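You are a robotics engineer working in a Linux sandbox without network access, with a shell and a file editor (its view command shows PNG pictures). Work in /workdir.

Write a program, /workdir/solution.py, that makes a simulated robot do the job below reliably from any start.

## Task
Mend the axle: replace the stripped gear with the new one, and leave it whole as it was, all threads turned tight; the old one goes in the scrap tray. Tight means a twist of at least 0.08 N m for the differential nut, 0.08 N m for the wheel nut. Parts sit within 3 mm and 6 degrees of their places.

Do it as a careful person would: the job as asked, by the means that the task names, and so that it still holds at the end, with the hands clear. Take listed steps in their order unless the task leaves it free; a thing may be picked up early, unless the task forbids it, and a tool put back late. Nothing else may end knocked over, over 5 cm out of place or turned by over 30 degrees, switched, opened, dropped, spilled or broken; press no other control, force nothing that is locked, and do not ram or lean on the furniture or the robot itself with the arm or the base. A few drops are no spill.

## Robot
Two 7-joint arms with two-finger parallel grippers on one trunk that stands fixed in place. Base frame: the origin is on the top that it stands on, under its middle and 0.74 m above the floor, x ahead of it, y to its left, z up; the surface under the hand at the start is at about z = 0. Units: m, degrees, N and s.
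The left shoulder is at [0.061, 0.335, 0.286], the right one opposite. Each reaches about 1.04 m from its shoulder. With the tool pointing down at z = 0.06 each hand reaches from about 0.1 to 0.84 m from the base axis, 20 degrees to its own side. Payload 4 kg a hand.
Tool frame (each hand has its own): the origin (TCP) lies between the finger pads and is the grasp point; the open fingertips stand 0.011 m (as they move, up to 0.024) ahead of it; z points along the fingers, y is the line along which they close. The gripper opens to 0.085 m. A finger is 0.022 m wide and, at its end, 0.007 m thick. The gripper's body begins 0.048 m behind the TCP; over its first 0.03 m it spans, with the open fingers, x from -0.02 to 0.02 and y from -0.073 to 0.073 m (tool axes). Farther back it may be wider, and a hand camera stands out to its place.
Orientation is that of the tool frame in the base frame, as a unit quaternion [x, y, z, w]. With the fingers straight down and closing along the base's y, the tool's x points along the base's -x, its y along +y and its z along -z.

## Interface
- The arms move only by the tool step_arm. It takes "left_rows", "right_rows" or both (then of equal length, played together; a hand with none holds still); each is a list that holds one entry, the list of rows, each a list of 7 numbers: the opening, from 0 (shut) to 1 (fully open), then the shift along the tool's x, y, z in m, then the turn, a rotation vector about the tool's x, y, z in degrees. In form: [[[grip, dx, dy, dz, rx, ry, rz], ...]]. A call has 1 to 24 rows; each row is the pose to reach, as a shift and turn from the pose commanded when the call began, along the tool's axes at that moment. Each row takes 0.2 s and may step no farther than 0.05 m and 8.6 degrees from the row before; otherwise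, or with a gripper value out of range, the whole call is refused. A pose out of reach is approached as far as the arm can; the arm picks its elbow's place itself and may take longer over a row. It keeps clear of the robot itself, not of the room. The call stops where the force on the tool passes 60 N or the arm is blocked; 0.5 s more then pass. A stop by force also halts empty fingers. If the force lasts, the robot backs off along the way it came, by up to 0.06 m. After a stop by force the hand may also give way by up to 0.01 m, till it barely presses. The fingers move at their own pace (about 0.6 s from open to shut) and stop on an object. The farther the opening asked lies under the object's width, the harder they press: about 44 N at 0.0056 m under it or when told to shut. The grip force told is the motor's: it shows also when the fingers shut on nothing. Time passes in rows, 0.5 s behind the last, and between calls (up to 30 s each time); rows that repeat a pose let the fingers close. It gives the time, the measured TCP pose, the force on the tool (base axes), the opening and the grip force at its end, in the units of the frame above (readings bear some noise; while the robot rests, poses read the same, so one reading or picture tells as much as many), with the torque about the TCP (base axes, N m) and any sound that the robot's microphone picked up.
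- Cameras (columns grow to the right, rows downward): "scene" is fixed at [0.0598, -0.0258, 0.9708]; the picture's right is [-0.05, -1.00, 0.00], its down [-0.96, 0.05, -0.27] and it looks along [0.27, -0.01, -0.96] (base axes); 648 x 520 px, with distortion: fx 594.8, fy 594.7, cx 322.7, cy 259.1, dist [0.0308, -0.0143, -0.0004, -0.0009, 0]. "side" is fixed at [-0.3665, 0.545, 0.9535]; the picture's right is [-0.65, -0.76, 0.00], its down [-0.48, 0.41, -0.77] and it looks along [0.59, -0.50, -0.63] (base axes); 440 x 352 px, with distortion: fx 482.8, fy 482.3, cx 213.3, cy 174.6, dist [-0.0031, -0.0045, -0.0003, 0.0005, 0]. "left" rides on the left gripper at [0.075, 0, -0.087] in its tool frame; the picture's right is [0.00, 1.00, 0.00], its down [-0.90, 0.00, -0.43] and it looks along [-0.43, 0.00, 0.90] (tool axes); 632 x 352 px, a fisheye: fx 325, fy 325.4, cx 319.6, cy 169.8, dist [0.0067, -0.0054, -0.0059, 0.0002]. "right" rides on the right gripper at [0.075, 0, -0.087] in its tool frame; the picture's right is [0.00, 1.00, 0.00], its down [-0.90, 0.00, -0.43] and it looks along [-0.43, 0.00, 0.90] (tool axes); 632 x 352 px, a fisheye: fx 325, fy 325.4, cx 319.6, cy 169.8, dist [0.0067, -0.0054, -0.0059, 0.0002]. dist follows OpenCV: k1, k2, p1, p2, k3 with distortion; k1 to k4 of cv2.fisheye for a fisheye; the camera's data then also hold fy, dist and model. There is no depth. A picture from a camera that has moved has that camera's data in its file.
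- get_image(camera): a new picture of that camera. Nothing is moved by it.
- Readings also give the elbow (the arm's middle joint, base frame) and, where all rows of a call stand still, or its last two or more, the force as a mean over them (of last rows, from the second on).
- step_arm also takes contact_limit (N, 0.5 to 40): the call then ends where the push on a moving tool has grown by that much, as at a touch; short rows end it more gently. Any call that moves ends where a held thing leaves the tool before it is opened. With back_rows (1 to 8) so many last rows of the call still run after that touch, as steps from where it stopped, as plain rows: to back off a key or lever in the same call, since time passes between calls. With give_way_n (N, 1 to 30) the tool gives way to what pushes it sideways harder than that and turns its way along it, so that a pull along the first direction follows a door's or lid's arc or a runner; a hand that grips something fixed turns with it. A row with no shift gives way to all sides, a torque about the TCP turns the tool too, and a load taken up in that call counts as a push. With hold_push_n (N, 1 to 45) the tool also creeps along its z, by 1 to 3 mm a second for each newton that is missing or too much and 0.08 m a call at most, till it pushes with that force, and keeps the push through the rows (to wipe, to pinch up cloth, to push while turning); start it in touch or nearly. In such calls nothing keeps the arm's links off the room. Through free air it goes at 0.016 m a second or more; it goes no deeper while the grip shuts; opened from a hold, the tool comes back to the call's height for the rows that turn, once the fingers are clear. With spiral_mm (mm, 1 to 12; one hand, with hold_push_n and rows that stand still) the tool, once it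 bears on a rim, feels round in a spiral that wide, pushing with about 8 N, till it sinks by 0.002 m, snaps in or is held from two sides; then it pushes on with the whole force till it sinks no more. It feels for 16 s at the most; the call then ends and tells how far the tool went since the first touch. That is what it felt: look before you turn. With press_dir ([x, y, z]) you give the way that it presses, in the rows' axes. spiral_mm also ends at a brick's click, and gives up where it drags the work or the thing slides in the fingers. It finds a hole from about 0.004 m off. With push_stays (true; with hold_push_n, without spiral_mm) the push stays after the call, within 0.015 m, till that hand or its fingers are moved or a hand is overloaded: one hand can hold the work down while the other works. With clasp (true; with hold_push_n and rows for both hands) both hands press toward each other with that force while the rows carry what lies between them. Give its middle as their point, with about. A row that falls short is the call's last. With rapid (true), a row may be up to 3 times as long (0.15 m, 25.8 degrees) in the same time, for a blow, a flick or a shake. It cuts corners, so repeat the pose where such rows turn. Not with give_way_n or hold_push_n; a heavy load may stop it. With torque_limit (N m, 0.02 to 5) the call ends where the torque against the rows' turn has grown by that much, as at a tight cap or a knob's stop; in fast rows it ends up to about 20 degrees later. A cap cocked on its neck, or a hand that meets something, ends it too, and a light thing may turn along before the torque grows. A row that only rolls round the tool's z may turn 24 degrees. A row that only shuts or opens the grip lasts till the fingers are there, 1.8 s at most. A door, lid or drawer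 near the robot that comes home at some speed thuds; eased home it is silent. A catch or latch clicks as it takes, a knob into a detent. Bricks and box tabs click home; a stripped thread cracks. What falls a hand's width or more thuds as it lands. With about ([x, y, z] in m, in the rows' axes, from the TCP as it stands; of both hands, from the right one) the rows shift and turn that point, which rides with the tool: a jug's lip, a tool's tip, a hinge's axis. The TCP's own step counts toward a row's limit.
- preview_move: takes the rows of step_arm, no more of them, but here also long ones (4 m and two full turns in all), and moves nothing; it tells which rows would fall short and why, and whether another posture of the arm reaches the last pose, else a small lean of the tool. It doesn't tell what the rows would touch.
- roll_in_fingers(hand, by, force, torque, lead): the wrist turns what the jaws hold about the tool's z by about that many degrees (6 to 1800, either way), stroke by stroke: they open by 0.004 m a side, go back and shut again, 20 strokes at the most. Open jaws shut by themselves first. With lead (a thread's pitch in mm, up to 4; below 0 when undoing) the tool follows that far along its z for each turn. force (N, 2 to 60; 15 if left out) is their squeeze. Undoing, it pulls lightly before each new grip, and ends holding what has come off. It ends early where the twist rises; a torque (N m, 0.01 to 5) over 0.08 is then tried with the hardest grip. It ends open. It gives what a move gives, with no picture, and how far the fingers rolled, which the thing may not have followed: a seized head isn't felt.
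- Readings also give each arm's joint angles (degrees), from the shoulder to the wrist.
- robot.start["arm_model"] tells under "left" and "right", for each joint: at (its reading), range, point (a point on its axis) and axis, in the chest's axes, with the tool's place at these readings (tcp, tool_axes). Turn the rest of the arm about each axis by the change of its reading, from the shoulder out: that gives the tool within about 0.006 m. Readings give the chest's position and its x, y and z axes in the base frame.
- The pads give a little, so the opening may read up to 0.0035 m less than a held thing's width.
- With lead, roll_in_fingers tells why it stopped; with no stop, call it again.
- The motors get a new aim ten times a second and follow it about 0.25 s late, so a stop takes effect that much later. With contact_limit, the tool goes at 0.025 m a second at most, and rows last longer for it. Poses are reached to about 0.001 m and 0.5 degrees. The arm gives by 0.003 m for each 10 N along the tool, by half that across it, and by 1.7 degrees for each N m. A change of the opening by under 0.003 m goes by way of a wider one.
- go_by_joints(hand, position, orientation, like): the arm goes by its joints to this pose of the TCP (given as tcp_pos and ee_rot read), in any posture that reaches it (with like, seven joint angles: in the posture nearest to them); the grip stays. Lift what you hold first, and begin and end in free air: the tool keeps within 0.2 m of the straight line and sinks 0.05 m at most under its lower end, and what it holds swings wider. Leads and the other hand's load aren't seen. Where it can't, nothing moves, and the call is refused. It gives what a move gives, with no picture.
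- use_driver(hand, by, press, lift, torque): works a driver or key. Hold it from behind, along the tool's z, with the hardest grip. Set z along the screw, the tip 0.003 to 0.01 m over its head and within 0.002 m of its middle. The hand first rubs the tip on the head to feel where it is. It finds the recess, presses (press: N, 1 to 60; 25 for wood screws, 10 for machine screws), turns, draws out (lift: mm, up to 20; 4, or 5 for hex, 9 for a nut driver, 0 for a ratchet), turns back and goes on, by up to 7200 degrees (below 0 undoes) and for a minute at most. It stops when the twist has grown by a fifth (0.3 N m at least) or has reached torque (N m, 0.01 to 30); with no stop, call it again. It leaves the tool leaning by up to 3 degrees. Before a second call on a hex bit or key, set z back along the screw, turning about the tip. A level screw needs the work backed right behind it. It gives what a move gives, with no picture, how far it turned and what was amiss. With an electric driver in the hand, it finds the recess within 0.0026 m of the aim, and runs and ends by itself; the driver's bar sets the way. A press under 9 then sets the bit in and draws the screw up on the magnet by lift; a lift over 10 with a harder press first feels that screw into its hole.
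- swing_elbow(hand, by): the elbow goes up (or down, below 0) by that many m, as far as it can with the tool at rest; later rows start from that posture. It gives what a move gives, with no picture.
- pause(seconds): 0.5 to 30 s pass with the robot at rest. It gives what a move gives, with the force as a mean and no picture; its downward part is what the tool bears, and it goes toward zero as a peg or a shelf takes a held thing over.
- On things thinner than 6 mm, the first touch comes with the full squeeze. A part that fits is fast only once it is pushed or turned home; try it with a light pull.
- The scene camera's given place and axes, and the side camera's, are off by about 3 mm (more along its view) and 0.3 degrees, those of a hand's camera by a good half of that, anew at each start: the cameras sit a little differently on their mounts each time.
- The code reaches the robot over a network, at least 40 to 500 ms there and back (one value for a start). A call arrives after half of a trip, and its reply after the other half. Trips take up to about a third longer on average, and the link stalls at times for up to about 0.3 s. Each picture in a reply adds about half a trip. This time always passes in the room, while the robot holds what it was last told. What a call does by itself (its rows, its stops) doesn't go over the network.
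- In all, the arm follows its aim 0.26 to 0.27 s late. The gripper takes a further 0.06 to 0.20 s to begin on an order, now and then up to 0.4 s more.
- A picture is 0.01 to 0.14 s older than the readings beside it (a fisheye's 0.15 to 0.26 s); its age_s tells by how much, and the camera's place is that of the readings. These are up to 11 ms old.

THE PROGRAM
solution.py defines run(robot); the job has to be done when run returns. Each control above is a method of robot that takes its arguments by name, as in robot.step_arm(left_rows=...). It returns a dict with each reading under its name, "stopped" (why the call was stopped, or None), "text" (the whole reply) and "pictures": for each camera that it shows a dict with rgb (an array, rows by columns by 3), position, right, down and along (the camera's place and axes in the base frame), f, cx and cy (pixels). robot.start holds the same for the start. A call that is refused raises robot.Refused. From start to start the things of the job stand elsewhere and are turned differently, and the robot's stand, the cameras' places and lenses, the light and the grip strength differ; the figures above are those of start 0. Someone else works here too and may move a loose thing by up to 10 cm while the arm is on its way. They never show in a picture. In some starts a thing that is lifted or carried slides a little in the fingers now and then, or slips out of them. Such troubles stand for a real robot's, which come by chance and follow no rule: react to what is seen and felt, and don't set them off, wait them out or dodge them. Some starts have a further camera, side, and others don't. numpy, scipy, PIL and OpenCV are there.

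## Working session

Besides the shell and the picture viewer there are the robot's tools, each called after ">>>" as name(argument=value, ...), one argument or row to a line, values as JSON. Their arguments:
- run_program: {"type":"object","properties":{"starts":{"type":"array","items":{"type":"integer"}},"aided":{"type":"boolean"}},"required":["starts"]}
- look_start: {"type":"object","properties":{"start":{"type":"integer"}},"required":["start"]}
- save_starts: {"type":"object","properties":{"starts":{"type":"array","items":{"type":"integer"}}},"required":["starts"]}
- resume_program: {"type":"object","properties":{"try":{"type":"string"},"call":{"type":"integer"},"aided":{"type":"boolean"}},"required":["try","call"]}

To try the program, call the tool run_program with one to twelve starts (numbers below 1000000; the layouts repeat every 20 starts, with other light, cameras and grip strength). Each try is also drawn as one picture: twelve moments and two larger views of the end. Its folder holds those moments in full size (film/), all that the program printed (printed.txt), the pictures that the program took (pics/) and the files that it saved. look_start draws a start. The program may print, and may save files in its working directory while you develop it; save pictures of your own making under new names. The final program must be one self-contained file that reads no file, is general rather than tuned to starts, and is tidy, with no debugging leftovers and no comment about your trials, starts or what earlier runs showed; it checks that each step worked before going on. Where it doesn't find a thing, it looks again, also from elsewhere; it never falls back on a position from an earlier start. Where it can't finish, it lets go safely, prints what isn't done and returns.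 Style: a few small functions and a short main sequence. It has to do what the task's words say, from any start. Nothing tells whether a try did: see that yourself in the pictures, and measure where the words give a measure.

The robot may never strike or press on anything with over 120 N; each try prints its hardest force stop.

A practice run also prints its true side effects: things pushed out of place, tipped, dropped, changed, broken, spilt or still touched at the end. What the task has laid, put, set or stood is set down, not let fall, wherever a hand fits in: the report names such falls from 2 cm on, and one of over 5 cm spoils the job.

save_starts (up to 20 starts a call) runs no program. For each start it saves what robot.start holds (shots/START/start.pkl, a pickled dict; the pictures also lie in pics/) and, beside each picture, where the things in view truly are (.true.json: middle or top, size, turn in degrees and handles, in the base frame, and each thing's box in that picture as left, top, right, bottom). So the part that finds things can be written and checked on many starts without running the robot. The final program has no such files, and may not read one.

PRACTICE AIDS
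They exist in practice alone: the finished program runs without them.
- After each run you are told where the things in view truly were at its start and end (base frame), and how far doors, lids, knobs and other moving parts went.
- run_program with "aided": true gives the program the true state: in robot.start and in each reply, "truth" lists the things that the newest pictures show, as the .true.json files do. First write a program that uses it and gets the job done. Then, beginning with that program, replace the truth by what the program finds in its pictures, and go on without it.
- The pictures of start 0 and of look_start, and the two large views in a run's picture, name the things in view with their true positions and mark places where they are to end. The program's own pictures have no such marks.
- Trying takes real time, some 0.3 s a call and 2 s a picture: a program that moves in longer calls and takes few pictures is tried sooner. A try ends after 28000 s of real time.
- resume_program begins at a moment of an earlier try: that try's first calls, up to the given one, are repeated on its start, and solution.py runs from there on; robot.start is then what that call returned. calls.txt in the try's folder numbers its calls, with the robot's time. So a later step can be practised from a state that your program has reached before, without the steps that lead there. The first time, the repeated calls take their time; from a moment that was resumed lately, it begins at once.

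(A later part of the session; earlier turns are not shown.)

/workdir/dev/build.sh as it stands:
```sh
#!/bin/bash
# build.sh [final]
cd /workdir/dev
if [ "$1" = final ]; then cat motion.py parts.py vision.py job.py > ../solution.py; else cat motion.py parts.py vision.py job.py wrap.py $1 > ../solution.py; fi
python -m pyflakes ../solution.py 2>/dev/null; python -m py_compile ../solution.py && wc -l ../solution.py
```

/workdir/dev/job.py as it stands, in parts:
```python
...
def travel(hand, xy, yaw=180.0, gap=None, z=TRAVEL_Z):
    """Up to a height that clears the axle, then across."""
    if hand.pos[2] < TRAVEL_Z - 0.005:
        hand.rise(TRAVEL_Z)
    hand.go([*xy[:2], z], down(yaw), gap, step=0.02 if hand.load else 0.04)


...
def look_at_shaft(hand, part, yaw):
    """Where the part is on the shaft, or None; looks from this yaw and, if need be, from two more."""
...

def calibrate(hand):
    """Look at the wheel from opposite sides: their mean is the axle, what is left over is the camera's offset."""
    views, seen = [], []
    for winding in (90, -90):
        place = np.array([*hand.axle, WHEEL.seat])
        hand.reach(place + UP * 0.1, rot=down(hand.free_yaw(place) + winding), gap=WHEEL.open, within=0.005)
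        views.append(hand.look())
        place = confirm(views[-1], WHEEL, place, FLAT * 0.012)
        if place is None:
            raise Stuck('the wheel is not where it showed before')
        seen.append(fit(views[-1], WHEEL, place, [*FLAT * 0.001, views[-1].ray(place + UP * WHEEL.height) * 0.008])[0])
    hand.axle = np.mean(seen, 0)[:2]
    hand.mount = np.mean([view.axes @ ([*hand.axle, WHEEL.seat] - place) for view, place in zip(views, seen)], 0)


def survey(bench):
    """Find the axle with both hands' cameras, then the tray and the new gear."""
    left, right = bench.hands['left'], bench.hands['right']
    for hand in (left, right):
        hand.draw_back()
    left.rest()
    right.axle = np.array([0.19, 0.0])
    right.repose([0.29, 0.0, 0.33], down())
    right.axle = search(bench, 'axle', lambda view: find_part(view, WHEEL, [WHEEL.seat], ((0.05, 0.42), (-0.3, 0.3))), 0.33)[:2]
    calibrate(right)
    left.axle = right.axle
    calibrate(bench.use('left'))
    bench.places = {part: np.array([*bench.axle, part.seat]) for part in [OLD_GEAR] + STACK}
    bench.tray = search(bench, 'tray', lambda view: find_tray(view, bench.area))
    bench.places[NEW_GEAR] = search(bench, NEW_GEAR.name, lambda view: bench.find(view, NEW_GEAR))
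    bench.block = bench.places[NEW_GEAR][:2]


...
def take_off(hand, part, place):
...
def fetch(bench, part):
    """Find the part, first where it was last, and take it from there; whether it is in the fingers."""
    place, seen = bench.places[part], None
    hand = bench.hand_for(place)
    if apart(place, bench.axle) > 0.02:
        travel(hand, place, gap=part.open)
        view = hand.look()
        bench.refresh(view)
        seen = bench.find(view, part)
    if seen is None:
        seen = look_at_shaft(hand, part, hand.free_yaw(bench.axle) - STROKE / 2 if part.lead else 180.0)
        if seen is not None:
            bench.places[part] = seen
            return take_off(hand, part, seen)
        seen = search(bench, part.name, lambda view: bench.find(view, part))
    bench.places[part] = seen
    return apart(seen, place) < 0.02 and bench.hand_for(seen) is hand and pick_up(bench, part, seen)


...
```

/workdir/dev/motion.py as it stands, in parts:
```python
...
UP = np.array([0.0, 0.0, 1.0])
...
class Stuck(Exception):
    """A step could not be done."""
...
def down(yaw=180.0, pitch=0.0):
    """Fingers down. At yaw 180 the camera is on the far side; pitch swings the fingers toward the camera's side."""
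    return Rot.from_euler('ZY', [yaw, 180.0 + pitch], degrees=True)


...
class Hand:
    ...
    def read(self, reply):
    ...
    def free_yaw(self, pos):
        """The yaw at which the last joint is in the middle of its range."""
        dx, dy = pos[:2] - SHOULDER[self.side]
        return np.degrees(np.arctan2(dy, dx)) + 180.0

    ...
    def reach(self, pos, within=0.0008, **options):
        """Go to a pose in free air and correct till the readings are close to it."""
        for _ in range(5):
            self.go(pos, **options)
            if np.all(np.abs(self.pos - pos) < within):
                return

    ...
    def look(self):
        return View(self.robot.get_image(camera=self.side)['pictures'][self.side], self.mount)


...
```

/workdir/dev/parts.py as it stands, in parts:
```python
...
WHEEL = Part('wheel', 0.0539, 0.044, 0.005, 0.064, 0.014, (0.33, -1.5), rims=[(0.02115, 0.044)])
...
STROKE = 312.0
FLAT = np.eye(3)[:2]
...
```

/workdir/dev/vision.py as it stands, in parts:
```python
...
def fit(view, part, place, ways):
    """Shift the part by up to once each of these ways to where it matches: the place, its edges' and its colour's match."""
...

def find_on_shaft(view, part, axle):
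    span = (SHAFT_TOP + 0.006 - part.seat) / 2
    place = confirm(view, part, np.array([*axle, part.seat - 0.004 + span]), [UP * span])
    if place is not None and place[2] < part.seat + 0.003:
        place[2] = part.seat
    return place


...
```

```bash
cd /workdir; for d in runs/031_start11[4-9] runs/031_start12*; do echo "== $d"; awk '/ PIC /{pic=$1" "$3" "$6" "$7} /^ +fit/{f=$0} /confirm missed/{gsub(/ +/," ",f); print "  "pic" |"f}' $d/log.txt | cut -c1-170; done
```

```text
== runs/031_start114
  158 park/look hub  | fit new gear [249.5 156.2 15. ] by [ 1.9 -0.5 0. ] edge 0.20 colour 0.25
  190 fetch/look new gear | fit spring [358.7 -23.5 2. ] by [0.4 0.4 0. ] edge 0.00 colour 0.65
== runs/031_start115
  195 fetch/look new gear | fit hub [308.4 115.1 2. ] by [-0.1 -0.6 0. ] edge 0.00 colour 0.02
  195 fetch/look new gear | fit thrust bearing [305.5 56.9 2. ] by [-3.6 -3.3 0. ] edge 0.00 colour 0.12
  303 fetch/pick_up/look differential nut | fit differential nut [277.2 85. 2. ] by [ 5.5 -5.5 0. ] edge 0.16 colour 0.29
  306 fetch/look differential nut | fit differential nut [274.9 90.4 2. ] by [ 3.2 -0.1 0. ] edge 0.18 colour 0.02
== runs/031_start116
  164 park/look hub  | fit new gear [247.2 205.4 15. ] by [-0.4 -0.4 0. ] edge 0.16 colour 0.58
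  198 fetch/look new gear | fit hub [360.3 176.6 2. ] by [-3.6 -3.6 0. ] edge 0.00 colour 0.02
  198 fetch/look new gear | fit spring [364.1 32.1 2. ] by [-3.6 1.3 0. ] edge 0.00 colour 0.18
  254 fetch/pick_up/look thrust bearing | fit thrust bearing [325.6 190.5 2. ] by [ 2.5 -3.5 0. ] edge 0.14 colour 0.02
  257 fetch/look thrust bearing | fit thrust bearing [325.5 190.4 2. ] by [ 2.4 -3.6 0. ] edge 0.19 colour 0.01
== runs/031_start117
  152 park/look thrust bearing | fit new gear [296.6 155.5 15. ] by [ 0.8 -0.9 0. ] edge 0.13 colour 0.77
  202 fetch/look new gear | fit thrust bearing [405.1 131.7 2. ] by [-3.6 -3.6 0. ] edge 0.00 colour 0.02
  226 fetch/look hub  | fit stripped gear [ 409.3 -155.8 6. ] by [-0.2 -0.9 0. ] edge 0.00 colour 0.61
== runs/031_start118
  120 park/look spring  | fit new gear [286.7 165.7 2. ] by [-3.6 0.9 0. ] edge 0.16 colour 0.50
  156 park/look hub  | fit new gear [290.3 165.5 2. ] by [0. 0.7 0. ] edge 0.14 colour 0.52
  183 fetch/look new gear | fit hub [409.7 147.6 2. ] by [-3.6 -3.6 0. ] edge 0.00 colour 0.02
  183 fetch/look new gear | fit thrust bearing [ 370.5 -217.9 2. ] by [-3.6 -3.6 0. ] edge 0.00 colour 0.02
  183 fetch/look new gear | fit differential nut [410.3 -7. 2. ] by [-3.6 -3.6 0. ] edge 0.00 colour 0.02
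  183 fetch/look new gear | fit new gear [288.7 165.4 2. ] by [-1.6 0.6 0. ] edge 0.08 colour 0.49
  227 fetch/pick_up/look thrust bearing | fit thrust bearing [ 374.8 -218. 2. ] by [-0.2 -3.5 0. ] edge 0.21 colour 0.39
  230 fetch/look thrust bearing | fit thrust bearing [ 375.5 -216.3 2. ] by [ 0.5 -1.8 0. ] edge 0.10 colour 0.02
  232 fetch/look thrust bearing | fit spring [369.7 162.6 2. ] by [-3.6 -3.6 0. ] edge 0.00 colour 0.02
  232 fetch/look thrust bearing | fit wheel [371.5 78.7 2. ] by [-1.5 2.8 0. ] edge 0.00 colour 0.17
== runs/031_start119
  190 park/look hub  | fit spring [261. 25. 2.] by [-0.2 0.1 0. ] edge 0.44 colour 0.12
  229 fetch/look new gear | fit stripped gear [ 207.7 -127.4 6. ] by [ 1.1 -2.3 0. ] edge 0.00 colour 0.60
  229 fetch/look new gear | fit hub [ 252. -213.3 2. ] by [-3.6 -3.6 0. ] edge 0.00 colour 0.02
  229 fetch/look new gear | fit spring [262.2 23.6 2. ] by [ 1. -1.3 0. ] edge 0.00 colour 0.67
  261 fetch/look hub  | fit spring [261.3 24.4 2. ] by [ 0.1 -0.4 0. ] edge 0.50 colour 0.10
  290 fetch/pick_up/look thrust bearing | fit thrust bearing [268.7 -29.5 2. ] by [ 5.5 -4.7 0. ] edge 0.16 colour 0.24
  293 fetch/look thrust bearing | fit thrust bearing [265.2 -27.7 2. ] by [ 2. -2.9 0. ] edge 0.10 colour 0.02
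  295 fetch/look thrust bearing | fit stripped gear [ 203. -127.1 6. ] by [-3.6 -2. 0. ] edge 0.15 colour 0.65
  295 fetch/look thrust bearing | fit differential nut [228.3 -9.3 2. ] by [-0.3 -0.6 0. ] edge 0.15 colour 0.16
== runs/031_start120
  246 fetch/look spring  | fit stripped gear [ 265.5 -173.6 6. ] by [-3.3 1.6 0. ] edge 0.13 colour 0.66
== runs/031_start121
  121 park/look spring  | fit wheel nut [325.2 8.1 2. ] by [3.5 3. 0. ] edge 0.13 colour 0.02
  140 park/look thrust bearing | fit new gear [238.7 160.5 2. ] by [-1.5 -3.5 0. ] edge 0.15 colour 0.78
  190 fetch/look new gear | fit thrust bearing [353.3 152.4 2. ] by [-3.6 -3.6 0. ] edge 0.00 colour 0.02
  190 fetch/look new gear | fit differential nut [363.2 -1.9 2. ] by [-3.6 -3.6 0. ] edge 0.00 colour 0.02
  190 fetch/look new gear | fit wheel nut [384.3 55.3 2. ] by [-3.6 -3.6 0. ] edge 0.00 colour 0.02
  190 fetch/look new gear | fit new gear [238.7 165.7 2. ] by [-1.5 1.7 0. ] edge 0.08 colour 0.47
== runs/031_start122
  169 park/look hub  | fit new gear [294.6 155.8 15. ] by [-2.2 -1.2 0. ] edge 0.17 colour 0.35
  200 fetch/look new gear | fit stripped gear [ 321.2 -194.4 6. ] by [0.6 0.2 0. ] edge 0.00 colour 0.55
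  200 fetch/look new gear | fit thrust bearing [409.4 1. 2. ] by [-3.3 -3. 0. ] edge 0.00 colour 0.14
  225 fetch/pick_up/look hub  | fit hub [369. 139.4 2. ] by [-3.7 -0.3 0. ] edge 0.07 colour 0.02
  228 fetch/look hub  | fit hub [370.1 140.1 2. ] by [-2.7 0.3 0. ] edge 0.08 colour 0.02
== runs/031_start123
  157 park/look hub  | fit spring [258.1 55.8 2. ] by [0.3 0.1 0. ] edge 0.43 colour 0.14
  190 fetch/look new gear | fit hub [ 269.5 -134.3 2. ] by [ 1. -0.4 0. ] edge 0.00 colour 0.02
  190 fetch/look new gear | fit thrust bearing [248.8 140. 2. ] by [ 0.7 -0.3 0. ] edge 0.00 colour 0.45
  190 fetch/look new gear | fit spring [258.6 54.9 2. ] by [ 0.8 -0.8 0. ] edge 0.00 colour 0.51
  219 fetch/look hub  | fit spring [258.2 55.8 2. ] by [0.3 0.1 0. ] edge 0.46 colour 0.13
```

```bash
cd /workdir/dev; python - <<'EOF'
s = open('vision.py').read()
s = s.replace('''def find_on_shaft(view, part, axle):''', '''def measure_wheel(view, place):
    """Where the wheel near this place seems to be, its distance taken from its size; None unless all its rim fits."""
    ray = view.ray(place + UP * WHEEL.height)
    matches = [fit(view, WHEEL, place + ray * rise, FLAT * 0.011) for rise in np.linspace(-0.015, 0.015, 11)]
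    place, edge, colour = fit(view, WHEEL, max(matches, key=lambda match: match[1])[0], [*FLAT * 0.001, ray * 0.003])
    return place if edge > 0.55 and colour > 0.3 else None


def find_on_shaft(view, part, axle):''')
open('vision.py', 'w').write(s)
s = open('job.py').read()
a = s.index('def calibrate(hand):'); b = s.index('def survey(bench):')
s = s[:a] + '''def calibrate(hand):
    """Look at the wheel from opposite sides: their mean is the axle, what is left over is the camera's offset."""
    guess = np.array([*hand.axle, WHEEL.seat])
    for windings in ((90, -90), (-60, 120), (60, -120)):
        views = []
        for winding in windings:
            hand.reach(guess + UP * 0.1, rot=down(hand.free_yaw(guess) + winding), gap=WHEEL.open, within=0.005)
            views.append(hand.look())
        seen = [measure_wheel(view, guess) for view in views]
        if all(place is not None for place in seen):
            hand.axle = np.mean(seen, 0)[:2]
            hand.mount = np.mean([view.axes @ ([*hand.axle, WHEEL.seat] - at) for view, at in zip(views, seen)], 0)
            return
    raise Stuck('the wheel is not where it showed before')


''' + s[b:]
old = '''        seen = look_at_shaft(hand, part, hand.free_yaw(bench.axle) - STROKE / 2 if part.lead else 180.0)
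        if seen is not None:
            bench.places[part] = seen
            return take_off(hand, part, seen)
'''
new = '''        yaw = hand.free_yaw(bench.axle) - STROKE / 2 if part.lead else 180.0
        seen = look_at_shaft(hand, part, yaw)
        if seen is not None:
            bench.places[part] = seen
            travel(hand, seen, yaw)
            return take_off(hand, part, seen)
'''
assert old in s
s = s.replace(old, new)
open('job.py', 'w').write(s)
EOF
./build.sh; cat x_drop.py; cat x_twist.py | head -40
```

```text
919 ../solution.py

import random as _rnd
_rng = _rnd.Random()
_D = {'load': None, 'due': None, 'z': 0, 'n': {}}
_play = Hand.play
P_DROP = 0.4
def _dplay(self, rows, **limits):
    now = self.robot.last['clock']
    if self.load is not _D['load']:
        _D.update(load=self.load, due=None, z=self.pos[2], armed=bool(self.load))
    if self.load and _D['armed'] and self.aim_rot.apply(rows[-1][1])[2] > 0.012:
        _D['armed'] = False
        if _rng.random() < P_DROP and _D['n'].get(self.load, 0) < 2:
            _D['due'] = now + _rng.uniform(1.0, 8.5)
    if self.load and _D['due'] and 'hold_push_n' not in limits:
        k = int(max(0, (_D['due'] - now - 0.4) / 0.2))
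        if k < len(rows):
            _D['due'] = None; _D['n'][self.load] = _D['n'].get(self.load, 0) + 1
            part, gap = self.load, rows[-1][0]
            rows = list(rows)
            rows = (rows + rows[-1:] * 4)[:max(len(rows), min(24, k + 5))]
            rows = [(part.width + 0.004 if j >= k else g, s, t) for j, (g, s, t) in enumerate(rows)]
            at = self.aim_pos + self.aim_rot.apply(rows[k][1])
            log('   ## DROP', part.name, 'near', np.round((at - [*self.axle, part.hold]) * 1e3))
            _play(self, rows, **limits)
            self.load = None
            self.robot.pause(seconds=1.5)
            for t in self.robot._r.get_image(camera=self.side)['truth'] + self.robot._r.get_image(camera='scene')['truth']:
                if t['name'].endswith(part.name) and 'centre' in t:
                    log('   ## LANDED', part.name, np.round((np.array(t['centre']) - [*self.axle, 0]) * 1e3), 'tilt', t['tilt'], t['foot_top_z']); break
            else: log('   ## LANDED', part.name, 'unseen')
            self.robot.n += 2
            raise Dropped()
    return _play(self, rows, **limits)
Hand.play = _dplay

def _run(robot):
    _rng.seed(str(robot.start['pictures']['scene']['position']))
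    steps = [(part, park) for part in reversed(STACK)] + [(OLD_GEAR, scrap)] + [(part, put_on) for part in [NEW_GEAR] + STACK]
    bench = Bench(robot)
    survey(bench)
    for part, deliver in steps:
        try:
            bring(bench, part, deliver)
        except (Stuck, robot.Refused) as trouble:
            print('STUCK', deliver.__name__, part.name, trouble); log('   ## STUCK', trouble)
            if deliver is put_on: break
    withdraw(bench)

def _back(h, nut, limits):
    for limit in limits:
        log('==== back', limit)
        regrip(h, nut, nut.seat, 0)
        h.set_gap(SHUT)
        a = turn(h, nut, -15, SHUT, pace=1.0, torque_limit=limit)
        log('   went', a)
        h.set_gap(nut.open)
        h.look()

def _run(robot):
    bench = Bench(robot)
    survey(bench)
    nut = WHEEL_NUT
    h = bench.hand_for(bench.axle)
    place = look_at_shaft(h, nut, h.free_yaw(bench.axle))
    grip(h, nut, place)
    _back(h, nut, (0.05, 0.08, 0.11, 0.14))
    bring(bench, nut, park)
    bring(bench, nut, put_on)
    h = bench.hand
    grip(h, nut, place)
    _back(h, nut, (0.05, 0.08, 0.11, 0.14))
    for limit in (0.10, 0.13, 0.16, 0.2, 0.25):
        log('==== on', limit)
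        regrip(h, nut, nut.seat, 70)
        h.set_gap(SHUT)
        a = turn(h, nut, 60, SHUT, pace=3, torque_limit=limit)
        log('   went', a)
        h.set_gap(nut.open)
        h.look()
```

>>> run_program(
  starts=[112,113,124,125,126,127,128,129,130,131,132,133],
  aided=true,
)

```text
start 112: the program ran to its end; ended at 869 s after 462 calls; force stops 0; side effects: none; picture: runs/032_start112/film.png
truly, at the start (base frame, m): new gear middle [0.248, 0.205, 0.019], turned -90.0 degrees; foam wheel middle [0.233, 0.04, 0.086], turned -90.0 degrees; wheel nut middle [0.233, 0.04, 0.115], turned -90.0 degrees; stripped gear middle [0.233, 0.04, 0.056], turned -90.0 degrees; scrap tray top [0.289, -0.168, 0.006], turned 55.0 degrees; leaflet middle [0.537, 0.038, 0.133], turned -91.0 degrees; scrap tray middle [0.289, -0.168, 0.013], turned -125.0 degrees; small bearing carrier middle [0.26, 0.43, 0.008], turned -90.0 degrees
truly, at the end (base frame, m): new gear middle [0.233, 0.04, 0.056], turned -90.0 degrees; foam wheel middle [0.233, 0.04, 0.086], turned -90.0 degrees; wheel nut middle [0.233, 0.04, 0.115], turned -73.0 degrees; stripped gear middle [0.289, -0.168, 0.01], turned -124.0 degrees; scrap tray top [0.289, -0.168, 0.006], turned 55.0 degrees; scrap tray middle [0.289, -0.168, 0.013], turned -125.0 degrees; leaflet middle [0.537, 0.038, 0.133], turned -91.0 degrees
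The axle is mended.

start 113: the program ran to its end; ended at 914 s after 437 calls; force stops 0; side effects: none; picture: runs/032_start113/film.png
truly, at the start (base frame, m): new gear middle [0.297, 0.155, 0.019], turned -86.0 degrees; foam wheel middle [0.283, -0.01, 0.086], turned -90.0 degrees; wheel nut middle [0.283, -0.01, 0.115], turned -90.0 degrees; stripped gear middle [0.283, -0.01, 0.056], turned -90.0 degrees; scrap tray top [0.289, -0.14, 0.006], turned 97.0 degrees; leaflet middle [0.594, -0.034, 0.133], turned -91.0 degrees; scrap tray middle [0.289, -0.14, 0.013], turned -83.0 degrees; small bearing carrier middle [0.31, 0.38, 0.008], turned -90.0 degrees; drive cup middle [0.383, 0.42, 0.015], turned -90.0 degrees; small bearing carrier middle [0.31, 0.435, 0.008], turned -90.0 degrees; upper gear case middle [0.228, 0.409, 0.013], turned -90.0 degrees
truly, at the end (base frame, m): new gear middle [0.283, -0.01, 0.056], turned -87.0 degrees; foam wheel middle [0.283, -0.01, 0.086], turned -90.0 degrees; wheel nut middle [0.283, -0.01, 0.115], turned -86.0 degrees; stripped gear middle [0.291, -0.142, 0.01], turned -83.0 degrees; scrap tray top [0.289, -0.14, 0.006], turned 97.0 degrees; scrap tray middle [0.289, -0.14, 0.013], turned -83.0 degrees; leaflet middle [0.594, -0.034, 0.133], turned -91.0 degrees
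The axle is mended.

start 124: the program ran to its end; ended at 787 s after 384 calls; force stops 0; side effects: none; picture: runs/032_start124/film.png
truly, at the start (base frame, m): new gear middle [0.298, 0.205, 0.019], turned -90.0 degrees; foam wheel middle [0.283, 0.04, 0.086], turned -90.0 degrees; wheel nut middle [0.283, 0.04, 0.115], turned -90.0 degrees; stripped gear middle [0.283, 0.04, 0.056], turned -90.0 degrees; scrap tray top [0.256, -0.088, 0.006], turned 76.0 degrees; leaflet middle [0.581, 0.093, 0.133], turned -90.0 degrees; scrap tray middle [0.256, -0.088, 0.013], turned -104.0 degrees
truly, at the end (base frame, m): new gear middle [0.283, 0.04, 0.056], turned -90.0 degrees; foam wheel middle [0.283, 0.04, 0.086], turned -89.0 degrees; wheel nut middle [0.283, 0.04, 0.115], turned -66.0 degrees; stripped gear middle [0.256, -0.089, 0.01], turned -103.0 degrees; scrap tray top [0.256, -0.088, 0.006], turned 76.0 degrees; scrap tray middle [0.256, -0.088, 0.013], turned -104.0 degrees; leaflet middle [0.581, 0.093, 0.133], turned -90.0 degrees
The axle is mended.

start 125: the program ran to its end; ended at 949 s after 504 calls; force stops 0; side effects: none; picture: runs/032_start125/film.png
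truly, at the start (base frame, m): new gear middle [0.298, 0.205, 0.019], turned -90.0 degrees; foam wheel middle [0.283, 0.04, 0.086], turned -90.0 degrees; wheel nut middle [0.283, 0.04, 0.115], turned -90.0 degrees; stripped gear middle [0.283, 0.04, 0.056], turned -90.0 degrees; scrap tray top [0.262, -0.096, 0.006], turned 80.0 degrees; leaflet middle [0.592, 0.067, 0.133], turned -89.0 degrees; small bearing carrier middle [0.31, 0.43, 0.008], turned -90.0 degrees; drive cup middle [0.383, 0.47, 0.015], turned -90.0 degrees; scrap tray middle [0.262, -0.096, 0.013], turned -100.0 degrees; small bearing carrier middle [0.31, 0.485, 0.008], turned -90.0 degrees; upper gear case middle [0.228, 0.459, 0.013], turned -90.0 degrees; belt pulley middle [0.383, 0.535, 0.009], turned -90.0 degrees
truly, at the end (base frame, m): new gear middle [0.283, 0.04, 0.056], turned -90.0 degrees; foam wheel middle [0.283, 0.04, 0.086], turned -93.0 degrees; wheel nut middle [0.283, 0.04, 0.115], turned -69.0 degrees; stripped gear middle [0.262, -0.097, 0.01], turned -100.0 degrees; scrap tray top [0.262, -0.096, 0.006], turned 80.0 degrees; scrap tray middle [0.262, -0.096, 0.013], turned -100.0 degrees; leaflet middle [0.592, 0.067, 0.133], turned -89.0 degrees
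The axle is mended.

start 126: the program ran to its end; ended at 893 s after 472 calls; force stops 0; side effects: none; picture: runs/032_start126/film.png
truly, at the start (base frame, m): new gear middle [0.248, 0.205, 0.019], turned -90.0 degrees; foam wheel middle [0.233, 0.04, 0.086], turned -90.0 degrees; wheel nut middle [0.233, 0.04, 0.115], turned -90.0 degrees; stripped gear middle [0.233, 0.04, 0.056], turned -90.0 degrees; scrap tray top [0.225, -0.096, 0.006], turned 94.0 degrees; leaflet middle [0.541, 0.03, 0.133], turned -88.0 degrees; scrap tray middle [0.225, -0.096, 0.013], turned -86.0 degrees; drive cup middle [0.333, 0.47, 0.015], turned -90.0 degrees; small bearing carrier middle [0.26, 0.43, 0.008], turned -90.0 degrees
truly, at the end (base frame, m): new gear middle [0.233, 0.04, 0.056], turned -91.0 degrees; foam wheel middle [0.233, 0.04, 0.086], turned -90.0 degrees; wheel nut middle [0.233, 0.04, 0.115], turned -70.0 degrees; stripped gear middle [0.225, -0.095, 0.01], turned -86.0 degrees; scrap tray top [0.225, -0.096, 0.006], turned 94.0 degrees; scrap tray middle [0.225, -0.096, 0.013], turned -86.0 degrees; leaflet middle [0.541, 0.03, 0.133], turned -88.0 degrees
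The axle is mended.

start 127: the program ran to its end; ended at 894 s after 441 calls; force stops 0; side effects: none; picture: runs/032_start127/film.png
truly, at the start (base frame, m): new gear middle [0.248, 0.205, 0.019], turned -90.0 degrees; foam wheel middle [0.233, 0.04, 0.086], turned -90.0 degrees; wheel nut middle [0.233, 0.04, 0.115], turned -90.0 degrees; stripped gear middle [0.233, 0.04, 0.056], turned -90.0 degrees; scrap tray top [0.227, -0.165, 0.006], turned 108.0 degrees; leaflet middle [0.538, 0.072, 0.133], turned -90.0 degrees; scrap tray middle [0.227, -0.165, 0.013], turned -72.0 degrees; drive cup middle [0.333, 0.47, 0.015], turned -90.0 degrees; small bearing carrier middle [0.26, 0.43, 0.008], turned -90.0 degrees
truly, at the end (base frame, m): new gear middle [0.233, 0.04, 0.056], turned -92.0 degrees; foam wheel middle [0.233, 0.04, 0.086], turned -90.0 degrees; wheel nut middle [0.233, 0.04, 0.115], turned -74.0 degrees; stripped gear middle [0.227, -0.167, 0.01], turned -72.0 degrees; scrap tray top [0.227, -0.166, 0.006], turned 108.0 degrees; scrap tray middle [0.227, -0.166, 0.013], turned -72.0 degrees; leaflet middle [0.538, 0.072, 0.133], turned -90.0 degrees
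The axle is mended.

start 128: the program ran to its end; ended at 880 s after 387 calls; force stops 0; side effects: none; picture: runs/032_start128/film.png
truly, at the start (base frame, m): new gear middle [0.298, 0.155, 0.019], turned -90.0 degrees; foam wheel middle [0.283, -0.01, 0.086], turned -90.0 degrees; wheel nut middle [0.283, -0.01, 0.115], turned -90.0 degrees; stripped gear middle [0.283, -0.01, 0.056], turned -90.0 degrees; scrap tray top [0.37, -0.134, 0.006], turned 79.0 degrees; leaflet middle [0.601, -0.025, 0.133], turned -89.0 degrees; scrap tray middle [0.37, -0.134, 0.013], turned -101.0 degrees; small bearing carrier middle [0.31, 0.38, 0.008], turned -90.0 degrees; drive cup middle [0.383, 0.42, 0.015], turned -90.0 degrees; small bearing carrier middle [0.31, 0.435, 0.008], turned -90.0 degrees; upper gear case middle [0.228, 0.409, 0.013], turned -90.0 degrees; belt pulley middle [0.383, 0.485, 0.009], turned -90.0 degrees
truly, at the end (base frame, m): new gear middle [0.283, -0.01, 0.056], turned -90.0 degrees; foam wheel middle [0.283, -0.01, 0.086], turned -90.0 degrees; wheel nut middle [0.283, -0.01, 0.115], turned -69.0 degrees; stripped gear middle [0.372, -0.135, 0.01], turned -100.0 degrees; scrap tray top [0.37, -0.134, 0.006], turned 79.0 degrees; scrap tray middle [0.37, -0.134, 0.013], turned -101.0 degrees; leaflet middle [0.601, -0.025, 0.133], turned -89.0 degrees
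The axle is mended.

start 129: the program ran to its end; ended at 833 s after 418 calls; force stops 0; side effects: none; picture: runs/032_start129/film.png
truly, at the start (base frame, m): new gear middle [0.348, 0.205, 0.019], turned -90.0 degrees; foam wheel middle [0.333, 0.04, 0.086], turned -90.0 degrees; wheel nut middle [0.333, 0.04, 0.115], turned -90.0 degrees; stripped gear middle [0.333, 0.04, 0.056], turned -90.0 degrees; scrap tray top [0.419, -0.063, 0.006], turned 73.0 degrees; scrap tray middle [0.419, -0.063, 0.013], turned -107.0 degrees; leaflet middle [0.639, 0.068, 0.133], turned -93.0 degrees; small bearing carrier middle [0.36, 0.43, 0.008], turned -90.0 degrees; drive cup middle [0.433, 0.47, 0.015], turned -90.0 degrees; upper gear case middle [0.278, 0.459, 0.013], turned -90.0 degrees; small bearing carrier middle [0.36, 0.485, 0.008], turned -90.0 degrees
truly, at the end (base frame, m): new gear middle [0.333, 0.04, 0.056], turned -90.0 degrees; foam wheel middle [0.333, 0.04, 0.086], turned -89.0 degrees; wheel nut middle [0.333, 0.04, 0.115], turned -64.0 degrees; stripped gear middle [0.418, -0.063, 0.01], turned -101.0 degrees; scrap tray top [0.419, -0.063, 0.006], turned 73.0 degrees; scrap tray middle [0.419, -0.063, 0.013], turned -107.0 degrees; leaflet middle [0.639, 0.068, 0.133], turned -93.0 degrees
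The axle is mended.

start 130: the program ran to its end; ended at 916 s after 425 calls; force stops 0; side effects: none; picture: runs/032_start130/film.png
truly, at the start (base frame, m): new gear middle [0.298, 0.155, 0.019], turned -90.0 degrees; foam wheel middle [0.283, -0.01, 0.086], turned -90.0 degrees; wheel nut middle [0.283, -0.01, 0.115], turned -90.0 degrees; stripped gear middle [0.283, -0.01, 0.056], turned -90.0 degrees; scrap tray top [0.405, -0.161, 0.006], turned 97.0 degrees; leaflet middle [0.6, -0.025, 0.133], turned -90.0 degrees; scrap tray middle [0.405, -0.161, 0.013], turned -83.0 degrees; small bearing carrier middle [0.31, 0.38, 0.008], turned -90.0 degrees; drive cup middle [0.383, 0.42, 0.015], turned -90.0 degrees
truly, at the end (base frame, m): new gear middle [0.283, -0.01, 0.056], turned -90.0 degrees; foam wheel middle [0.283, -0.01, 0.086], turned -90.0 degrees; wheel nut middle [0.283, -0.01, 0.115], turned -75.0 degrees; stripped gear middle [0.404, -0.161, 0.01], turned -74.0 degrees; scrap tray top [0.405, -0.161, 0.006], turned 97.0 degrees; scrap tray middle [0.405, -0.161, 0.013], turned -83.0 degrees; leaflet middle [0.6, -0.025, 0.133], turned -90.0 degrees
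The axle is mended.

start 131: the program ran to its end; ended at 875 s after 467 calls; force stops 0; side effects: none; picture: runs/032_start131/film.png
truly, at the start (base frame, m): new gear middle [0.298, 0.155, 0.019], turned -90.0 degrees; foam wheel middle [0.283, -0.01, 0.086], turned -90.0 degrees; wheel nut middle [0.283, -0.01, 0.115], turned -90.0 degrees; stripped gear middle [0.283, -0.01, 0.056], turned -90.0 degrees; scrap tray top [0.293, -0.194, 0.006], turned 65.0 degrees; leaflet middle [0.592, -0.034, 0.133], turned -92.0 degrees; small bearing carrier middle [0.31, 0.38, 0.008], turned -90.0 degrees; drive cup middle [0.383, 0.42, 0.015], turned -90.0 degrees; scrap tray middle [0.293, -0.194, 0.013], turned -115.0 degrees; small bearing carrier middle [0.31, 0.435, 0.008], turned -90.0 degrees; upper gear case middle [0.228, 0.409, 0.013], turned -90.0 degrees; belt pulley middle [0.383, 0.485, 0.009], turned -90.0 degrees
truly, at the end (base frame, m): new gear middle [0.283, -0.01, 0.056], turned -92.0 degrees; foam wheel middle [0.283, -0.01, 0.086], turned -89.0 degrees; wheel nut middle [0.283, -0.01, 0.115], turned -76.0 degrees; stripped gear middle [0.294, -0.193, 0.01], turned -116.0 degrees; scrap tray top [0.293, -0.194, 0.006], turned 65.0 degrees; scrap tray middle [0.293, -0.194, 0.013], turned -115.0 degrees; leaflet middle [0.592, -0.034, 0.133], turned -92.0 degrees
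The axle is mended.

start 132: the program ran to its end; ended at 942 s after 502 calls; force stops 0; side effects: none; picture: runs/032_start132/film.png
truly, at the start (base frame, m): new gear middle [0.248, 0.205, 0.019], turned -90.0 degrees; foam wheel middle [0.233, 0.04, 0.086], turned -90.0 degrees; wheel nut middle [0.233, 0.04, 0.115], turned -90.0 degrees; stripped gear middle [0.233, 0.04, 0.056], turned -90.0 degrees; scrap tray top [0.289, -0.168, 0.006], turned 55.0 degrees; scrap tray middle [0.289, -0.168, 0.013], turned -125.0 degrees; leaflet middle [0.537, 0.038, 0.133], turned -91.0 degrees
truly, at the end (base frame, m): new gear middle [0.233, 0.04, 0.056], turned -90.0 degrees; foam wheel middle [0.233, 0.04, 0.086], turned -106.0 degrees; wheel nut middle [0.233, 0.04, 0.115], turned -73.0 degrees; stripped gear middle [0.289, -0.167, 0.01], turned -124.0 degrees; scrap tray top [0.289, -0.168, 0.006], turned 55.0 degrees; scrap tray middle [0.289, -0.168, 0.013], turned -125.0 degrees; leaflet middle [0.537, 0.038, 0.133], turned -91.0 degrees
The axle is mended.

start 133: the program ran to its end; ended at 898 s after 382 calls; force stops 0; side effects: none; picture: runs/032_start133/film.png
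truly, at the start (base frame, m): new gear middle [0.297, 0.155, 0.019], turned -86.0 degrees; foam wheel middle [0.283, -0.01, 0.086], turned -90.0 degrees; wheel nut middle [0.283, -0.01, 0.115], turned -90.0 degrees; stripped gear middle [0.283, -0.01, 0.056], turned -90.0 degrees; scrap tray top [0.289, -0.14, 0.006], turned 97.0 degrees; leaflet middle [0.594, -0.034, 0.133], turned -91.0 degrees; scrap tray middle [0.289, -0.14, 0.013], turned -83.0 degrees
truly, at the end (base frame, m): new gear middle [0.283, -0.01, 0.056], turned -85.0 degrees; foam wheel middle [0.283, -0.01, 0.086], turned -90.0 degrees; wheel nut middle [0.283, -0.01, 0.115], turned -70.0 degrees; stripped gear middle [0.288, -0.141, 0.01], turned -83.0 degrees; scrap tray top [0.289, -0.14, 0.006], turned 97.0 degrees; scrap tray middle [0.289, -0.14, 0.013], turned -83.0 degrees; leaflet middle [0.594, -0.034, 0.133], turned -91.0 degrees
The axle is mended.
```

```bash
cd /workdir; for d in runs/032_*; do echo "== $d  oor=$(grep -c 'out of reach' $d/log.txt) feel=$(grep -c 'feel_round' $d/log.txt) $(grep CAL $d/log.txt | tr -s ' ' | tr '\n' ' ')"; grep '!!' $d/log.txt | grep -v 'confirm missed' | sort | uniq -c | head; for n in 'new gear' 'differential hub' 'thrust bearing' 'differential spring' 'differential nut'; do grep "T $n" $d/log.txt | tail -1 | sed -E 's/ +T //; s/differential //; s/ yaw [-0-9.]+//' | tr '\n' ';'; done; echo; done
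```

```text
== runs/032_start112  oor=0 feel=2  CAL right [232.99 39.54] [-0.22 -0.64 -1.97]  CAL left [232.84 39.52] [-1.74 2.32 -4.68] 
      2    !! fetch missed thrust bearing
      1    !! held_offset missed differential nut
      1    !! put_on missed differential nut
new gear [0.233, 0.04, 0.056] tilt 0 [0.052, 0.06];hub [0.233, 0.04, 0.068] tilt 0 [0.06, 0.076];thrust bearing [0.233, 0.04, 0.079] tilt 0 [0.076, 0.082];spring [0.232, 0.04, 0.088] tilt 0 [0.082, 0.093];nut [0.233, 0.04, 0.098] tilt 0 [0.094, 0.103];
== runs/032_start113  oor=0 feel=1  CAL right [283.48 -9.68] [ 0.23 1.8 -3.41]  CAL left [283.53 -9.7 ] [-0.75 1.32 -6.59] 
new gear [0.283, -0.01, 0.056] tilt 0 [0.052, 0.06];hub [0.283, -0.01, 0.068] tilt 0 [0.06, 0.076];thrust bearing [0.283, -0.01, 0.079] tilt 0 [0.076, 0.082];spring [0.283, -0.009, 0.088] tilt 0 [0.082, 0.093];nut [0.283, -0.01, 0.098] tilt 0 [0.094, 0.103];
== runs/032_start124  oor=0 feel=1  CAL right [282.61 40.34] [-0.18 0.61 -3.23]  CAL left [282.8 40.3] [ 1.04 0.34 -2.45] 
new gear [0.283, 0.04, 0.056] tilt 0 [0.052, 0.06];hub [0.283, 0.04, 0.068] tilt 0 [0.06, 0.076];thrust bearing [0.283, 0.04, 0.079] tilt 0 [0.076, 0.082];spring [0.283, 0.04, 0.088] tilt 0 [0.082, 0.093];nut [0.283, 0.04, 0.098] tilt 0 [0.094, 0.103];
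== runs/032_start125  oor=0 feel=7  CAL right [283.85 39.76] [1.59 2.37 3.79]  CAL left [283.58 39.59] [ 0.15 -0.5 -0.05] 
      1    !! DROPPED in put_on thrust bearing
      1    !! fetch missed thrust bearing
      1    !! held_offset missed wheel nut
      1    !! put_on missed wheel nut
new gear [0.283, 0.04, 0.056] tilt 0 [0.052, 0.06];hub [0.283, 0.04, 0.068] tilt 0 [0.06, 0.076];thrust bearing [0.283, 0.04, 0.079] tilt 0 [0.076, 0.082];spring [0.283, 0.039, 0.088] tilt 0 [0.082, 0.093];nut [0.283, 0.04, 0.098] tilt 0 [0.094, 0.103];
== runs/032_start126  oor=0 feel=4  CAL right [232.81 40.17] [-0.01 -1.79 -3.9 ]  CAL left [232.62 40.58] [ 0.22 0.25 -1.21] 
      1    !! lift_off missed differential nut
      1    !! put_on missed differential nut
      1    !! screw_down missed differential nut
new gear [0.233, 0.04, 0.056] tilt 0 [0.052, 0.06];hub [0.233, 0.04, 0.068] tilt 0 [0.06, 0.076];thrust bearing [0.233, 0.04, 0.079] tilt 0 [0.076, 0.082];spring [0.234, 0.04, 0.088] tilt 0 [0.082, 0.093];nut [0.233, 0.04, 0.098] tilt 0 [0.094, 0.103];
== runs/032_start127  oor=0 feel=2  CAL right [233.24 40.2 ] [-1.22 -3.12 1.16]  CAL left [233.16 39.97] [-0.22 -0.31 1.04] 
      2    !! fetch missed hub
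new gear [0.233, 0.04, 0.056] tilt 0 [0.052, 0.06];hub [0.233, 0.04, 0.068] tilt 0 [0.06, 0.076];thrust bearing [0.233, 0.04, 0.079] tilt 0 [0.076, 0.082];spring [0.233, 0.04, 0.088] tilt 0 [0.082, 0.093];nut [0.233, 0.04, 0.098] tilt 0 [0.094, 0.103];
== runs/032_start128  oor=0 feel=1  CAL right [282.7 -9.67] [-0.15 2.09 -3.56]  CAL left [282.87 -9.63] [ 0.44 1.43 -0.08] 
new gear [0.283, -0.01, 0.056] tilt 0 [0.052, 0.06];hub [0.283, -0.01, 0.068] tilt 0 [0.06, 0.076];thrust bearing [0.283, -0.01, 0.079] tilt 0 [0.076, 0.082];spring [0.283, -0.01, 0.088] tilt 0 [0.082, 0.093];nut [0.283, -0.01, 0.098] tilt 0 [0.094, 0.103];
== runs/032_start129  oor=0 feel=2  CAL right [333.29 40.03] [ 0.23 -0.93 0.46]  CAL left [333.09 39.88] [-0.37 -1.85 -2.07] 
new gear [0.333, 0.04, 0.056] tilt 0 [0.052, 0.06];hub [0.333, 0.04, 0.068] tilt 0 [0.06, 0.076];thrust bearing [0.333, 0.04, 0.079] tilt 0 [0.076, 0.082];spring [0.333, 0.04, 0.088] tilt 0 [0.082, 0.093];nut [0.333, 0.04, 0.098] tilt 0 [0.094, 0.103];
== runs/032_start130  oor=0 feel=2  CAL right [282.72 -9.65] [-0.6 0.54 -4.06]  CAL left [283.2 -9.44] [-1.93 0.49 0.13] 
new gear [0.283, -0.01, 0.056] tilt 0 [0.052, 0.06];hub [0.283, -0.01, 0.068] tilt 0 [0.06, 0.076];thrust bearing [0.283, -0.01, 0.079] tilt 0 [0.076, 0.082];spring [0.282, -0.01, 0.088] tilt 0 [0.082, 0.093];nut [0.283, -0.01, 0.098] tilt 0 [0.094, 0.103];
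== runs/032_start131  oor=0 feel=3  CAL right [282.99 -9.91] [ 2.13 -1.43 -0.3 ]  CAL left [283.46 -9.56] [-0.37 1.44 -0.22] 
      2    !! fetch missed hub
      1    !! grip missed hub
new gear [0.283, -0.01, 0.056] tilt 0 [0.052, 0.06];hub [0.283, -0.01, 0.068] tilt 0 [0.06, 0.076];thrust bearing [0.283, -0.01, 0.079] tilt 0 [0.076, 0.082];spring [0.282, -0.009, 0.088] tilt 0 [0.082, 0.093];nut [0.283, -0.01, 0.098] tilt 0 [0.094, 0.103];
== runs/032_start132  oor=0 feel=5  CAL right [233.67 39.83] [ 2.3 -0.25 1.49]  CAL left [233.33 39.55] [ 0.34 -0.07 -1.79] 
      1    !! DROPPED in park wheel
      1    !! held_offset missed differential nut
      1    !! is_bare missed wheel
      1    !! put_on missed differential nut
      1    !! put_on missed new gear
new gear [0.233, 0.04, 0.056] tilt 0 [0.052, 0.06];hub [0.233, 0.04, 0.068] tilt 0 [0.06, 0.076];thrust bearing [0.233, 0.04, 0.079] tilt 0 [0.076, 0.082];spring [0.234, 0.04, 0.088] tilt 0 [0.082, 0.093];nut [0.233, 0.04, 0.098] tilt 0 [0.094, 0.103];
== runs/032_start133  oor=0 feel=0  CAL right [283.18 -9.69] [ 1.3 -0.76 -2.5 ]  CAL left [283.27 -9.74] [-0.39 -1.09 -0.38] 
new gear [0.283, -0.01, 0.056] tilt 0 [0.052, 0.06];hub [0.283, -0.01, 0.068] tilt 0 [0.06, 0.076];thrust bearing [0.283, -0.01, 0.079] tilt 0 [0.076, 0.082];spring [0.284, -0.01, 0.088] tilt 0 [0.082, 0.093];nut [0.283, -0.01, 0.098] tilt 0 [0.094, 0.103];
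```

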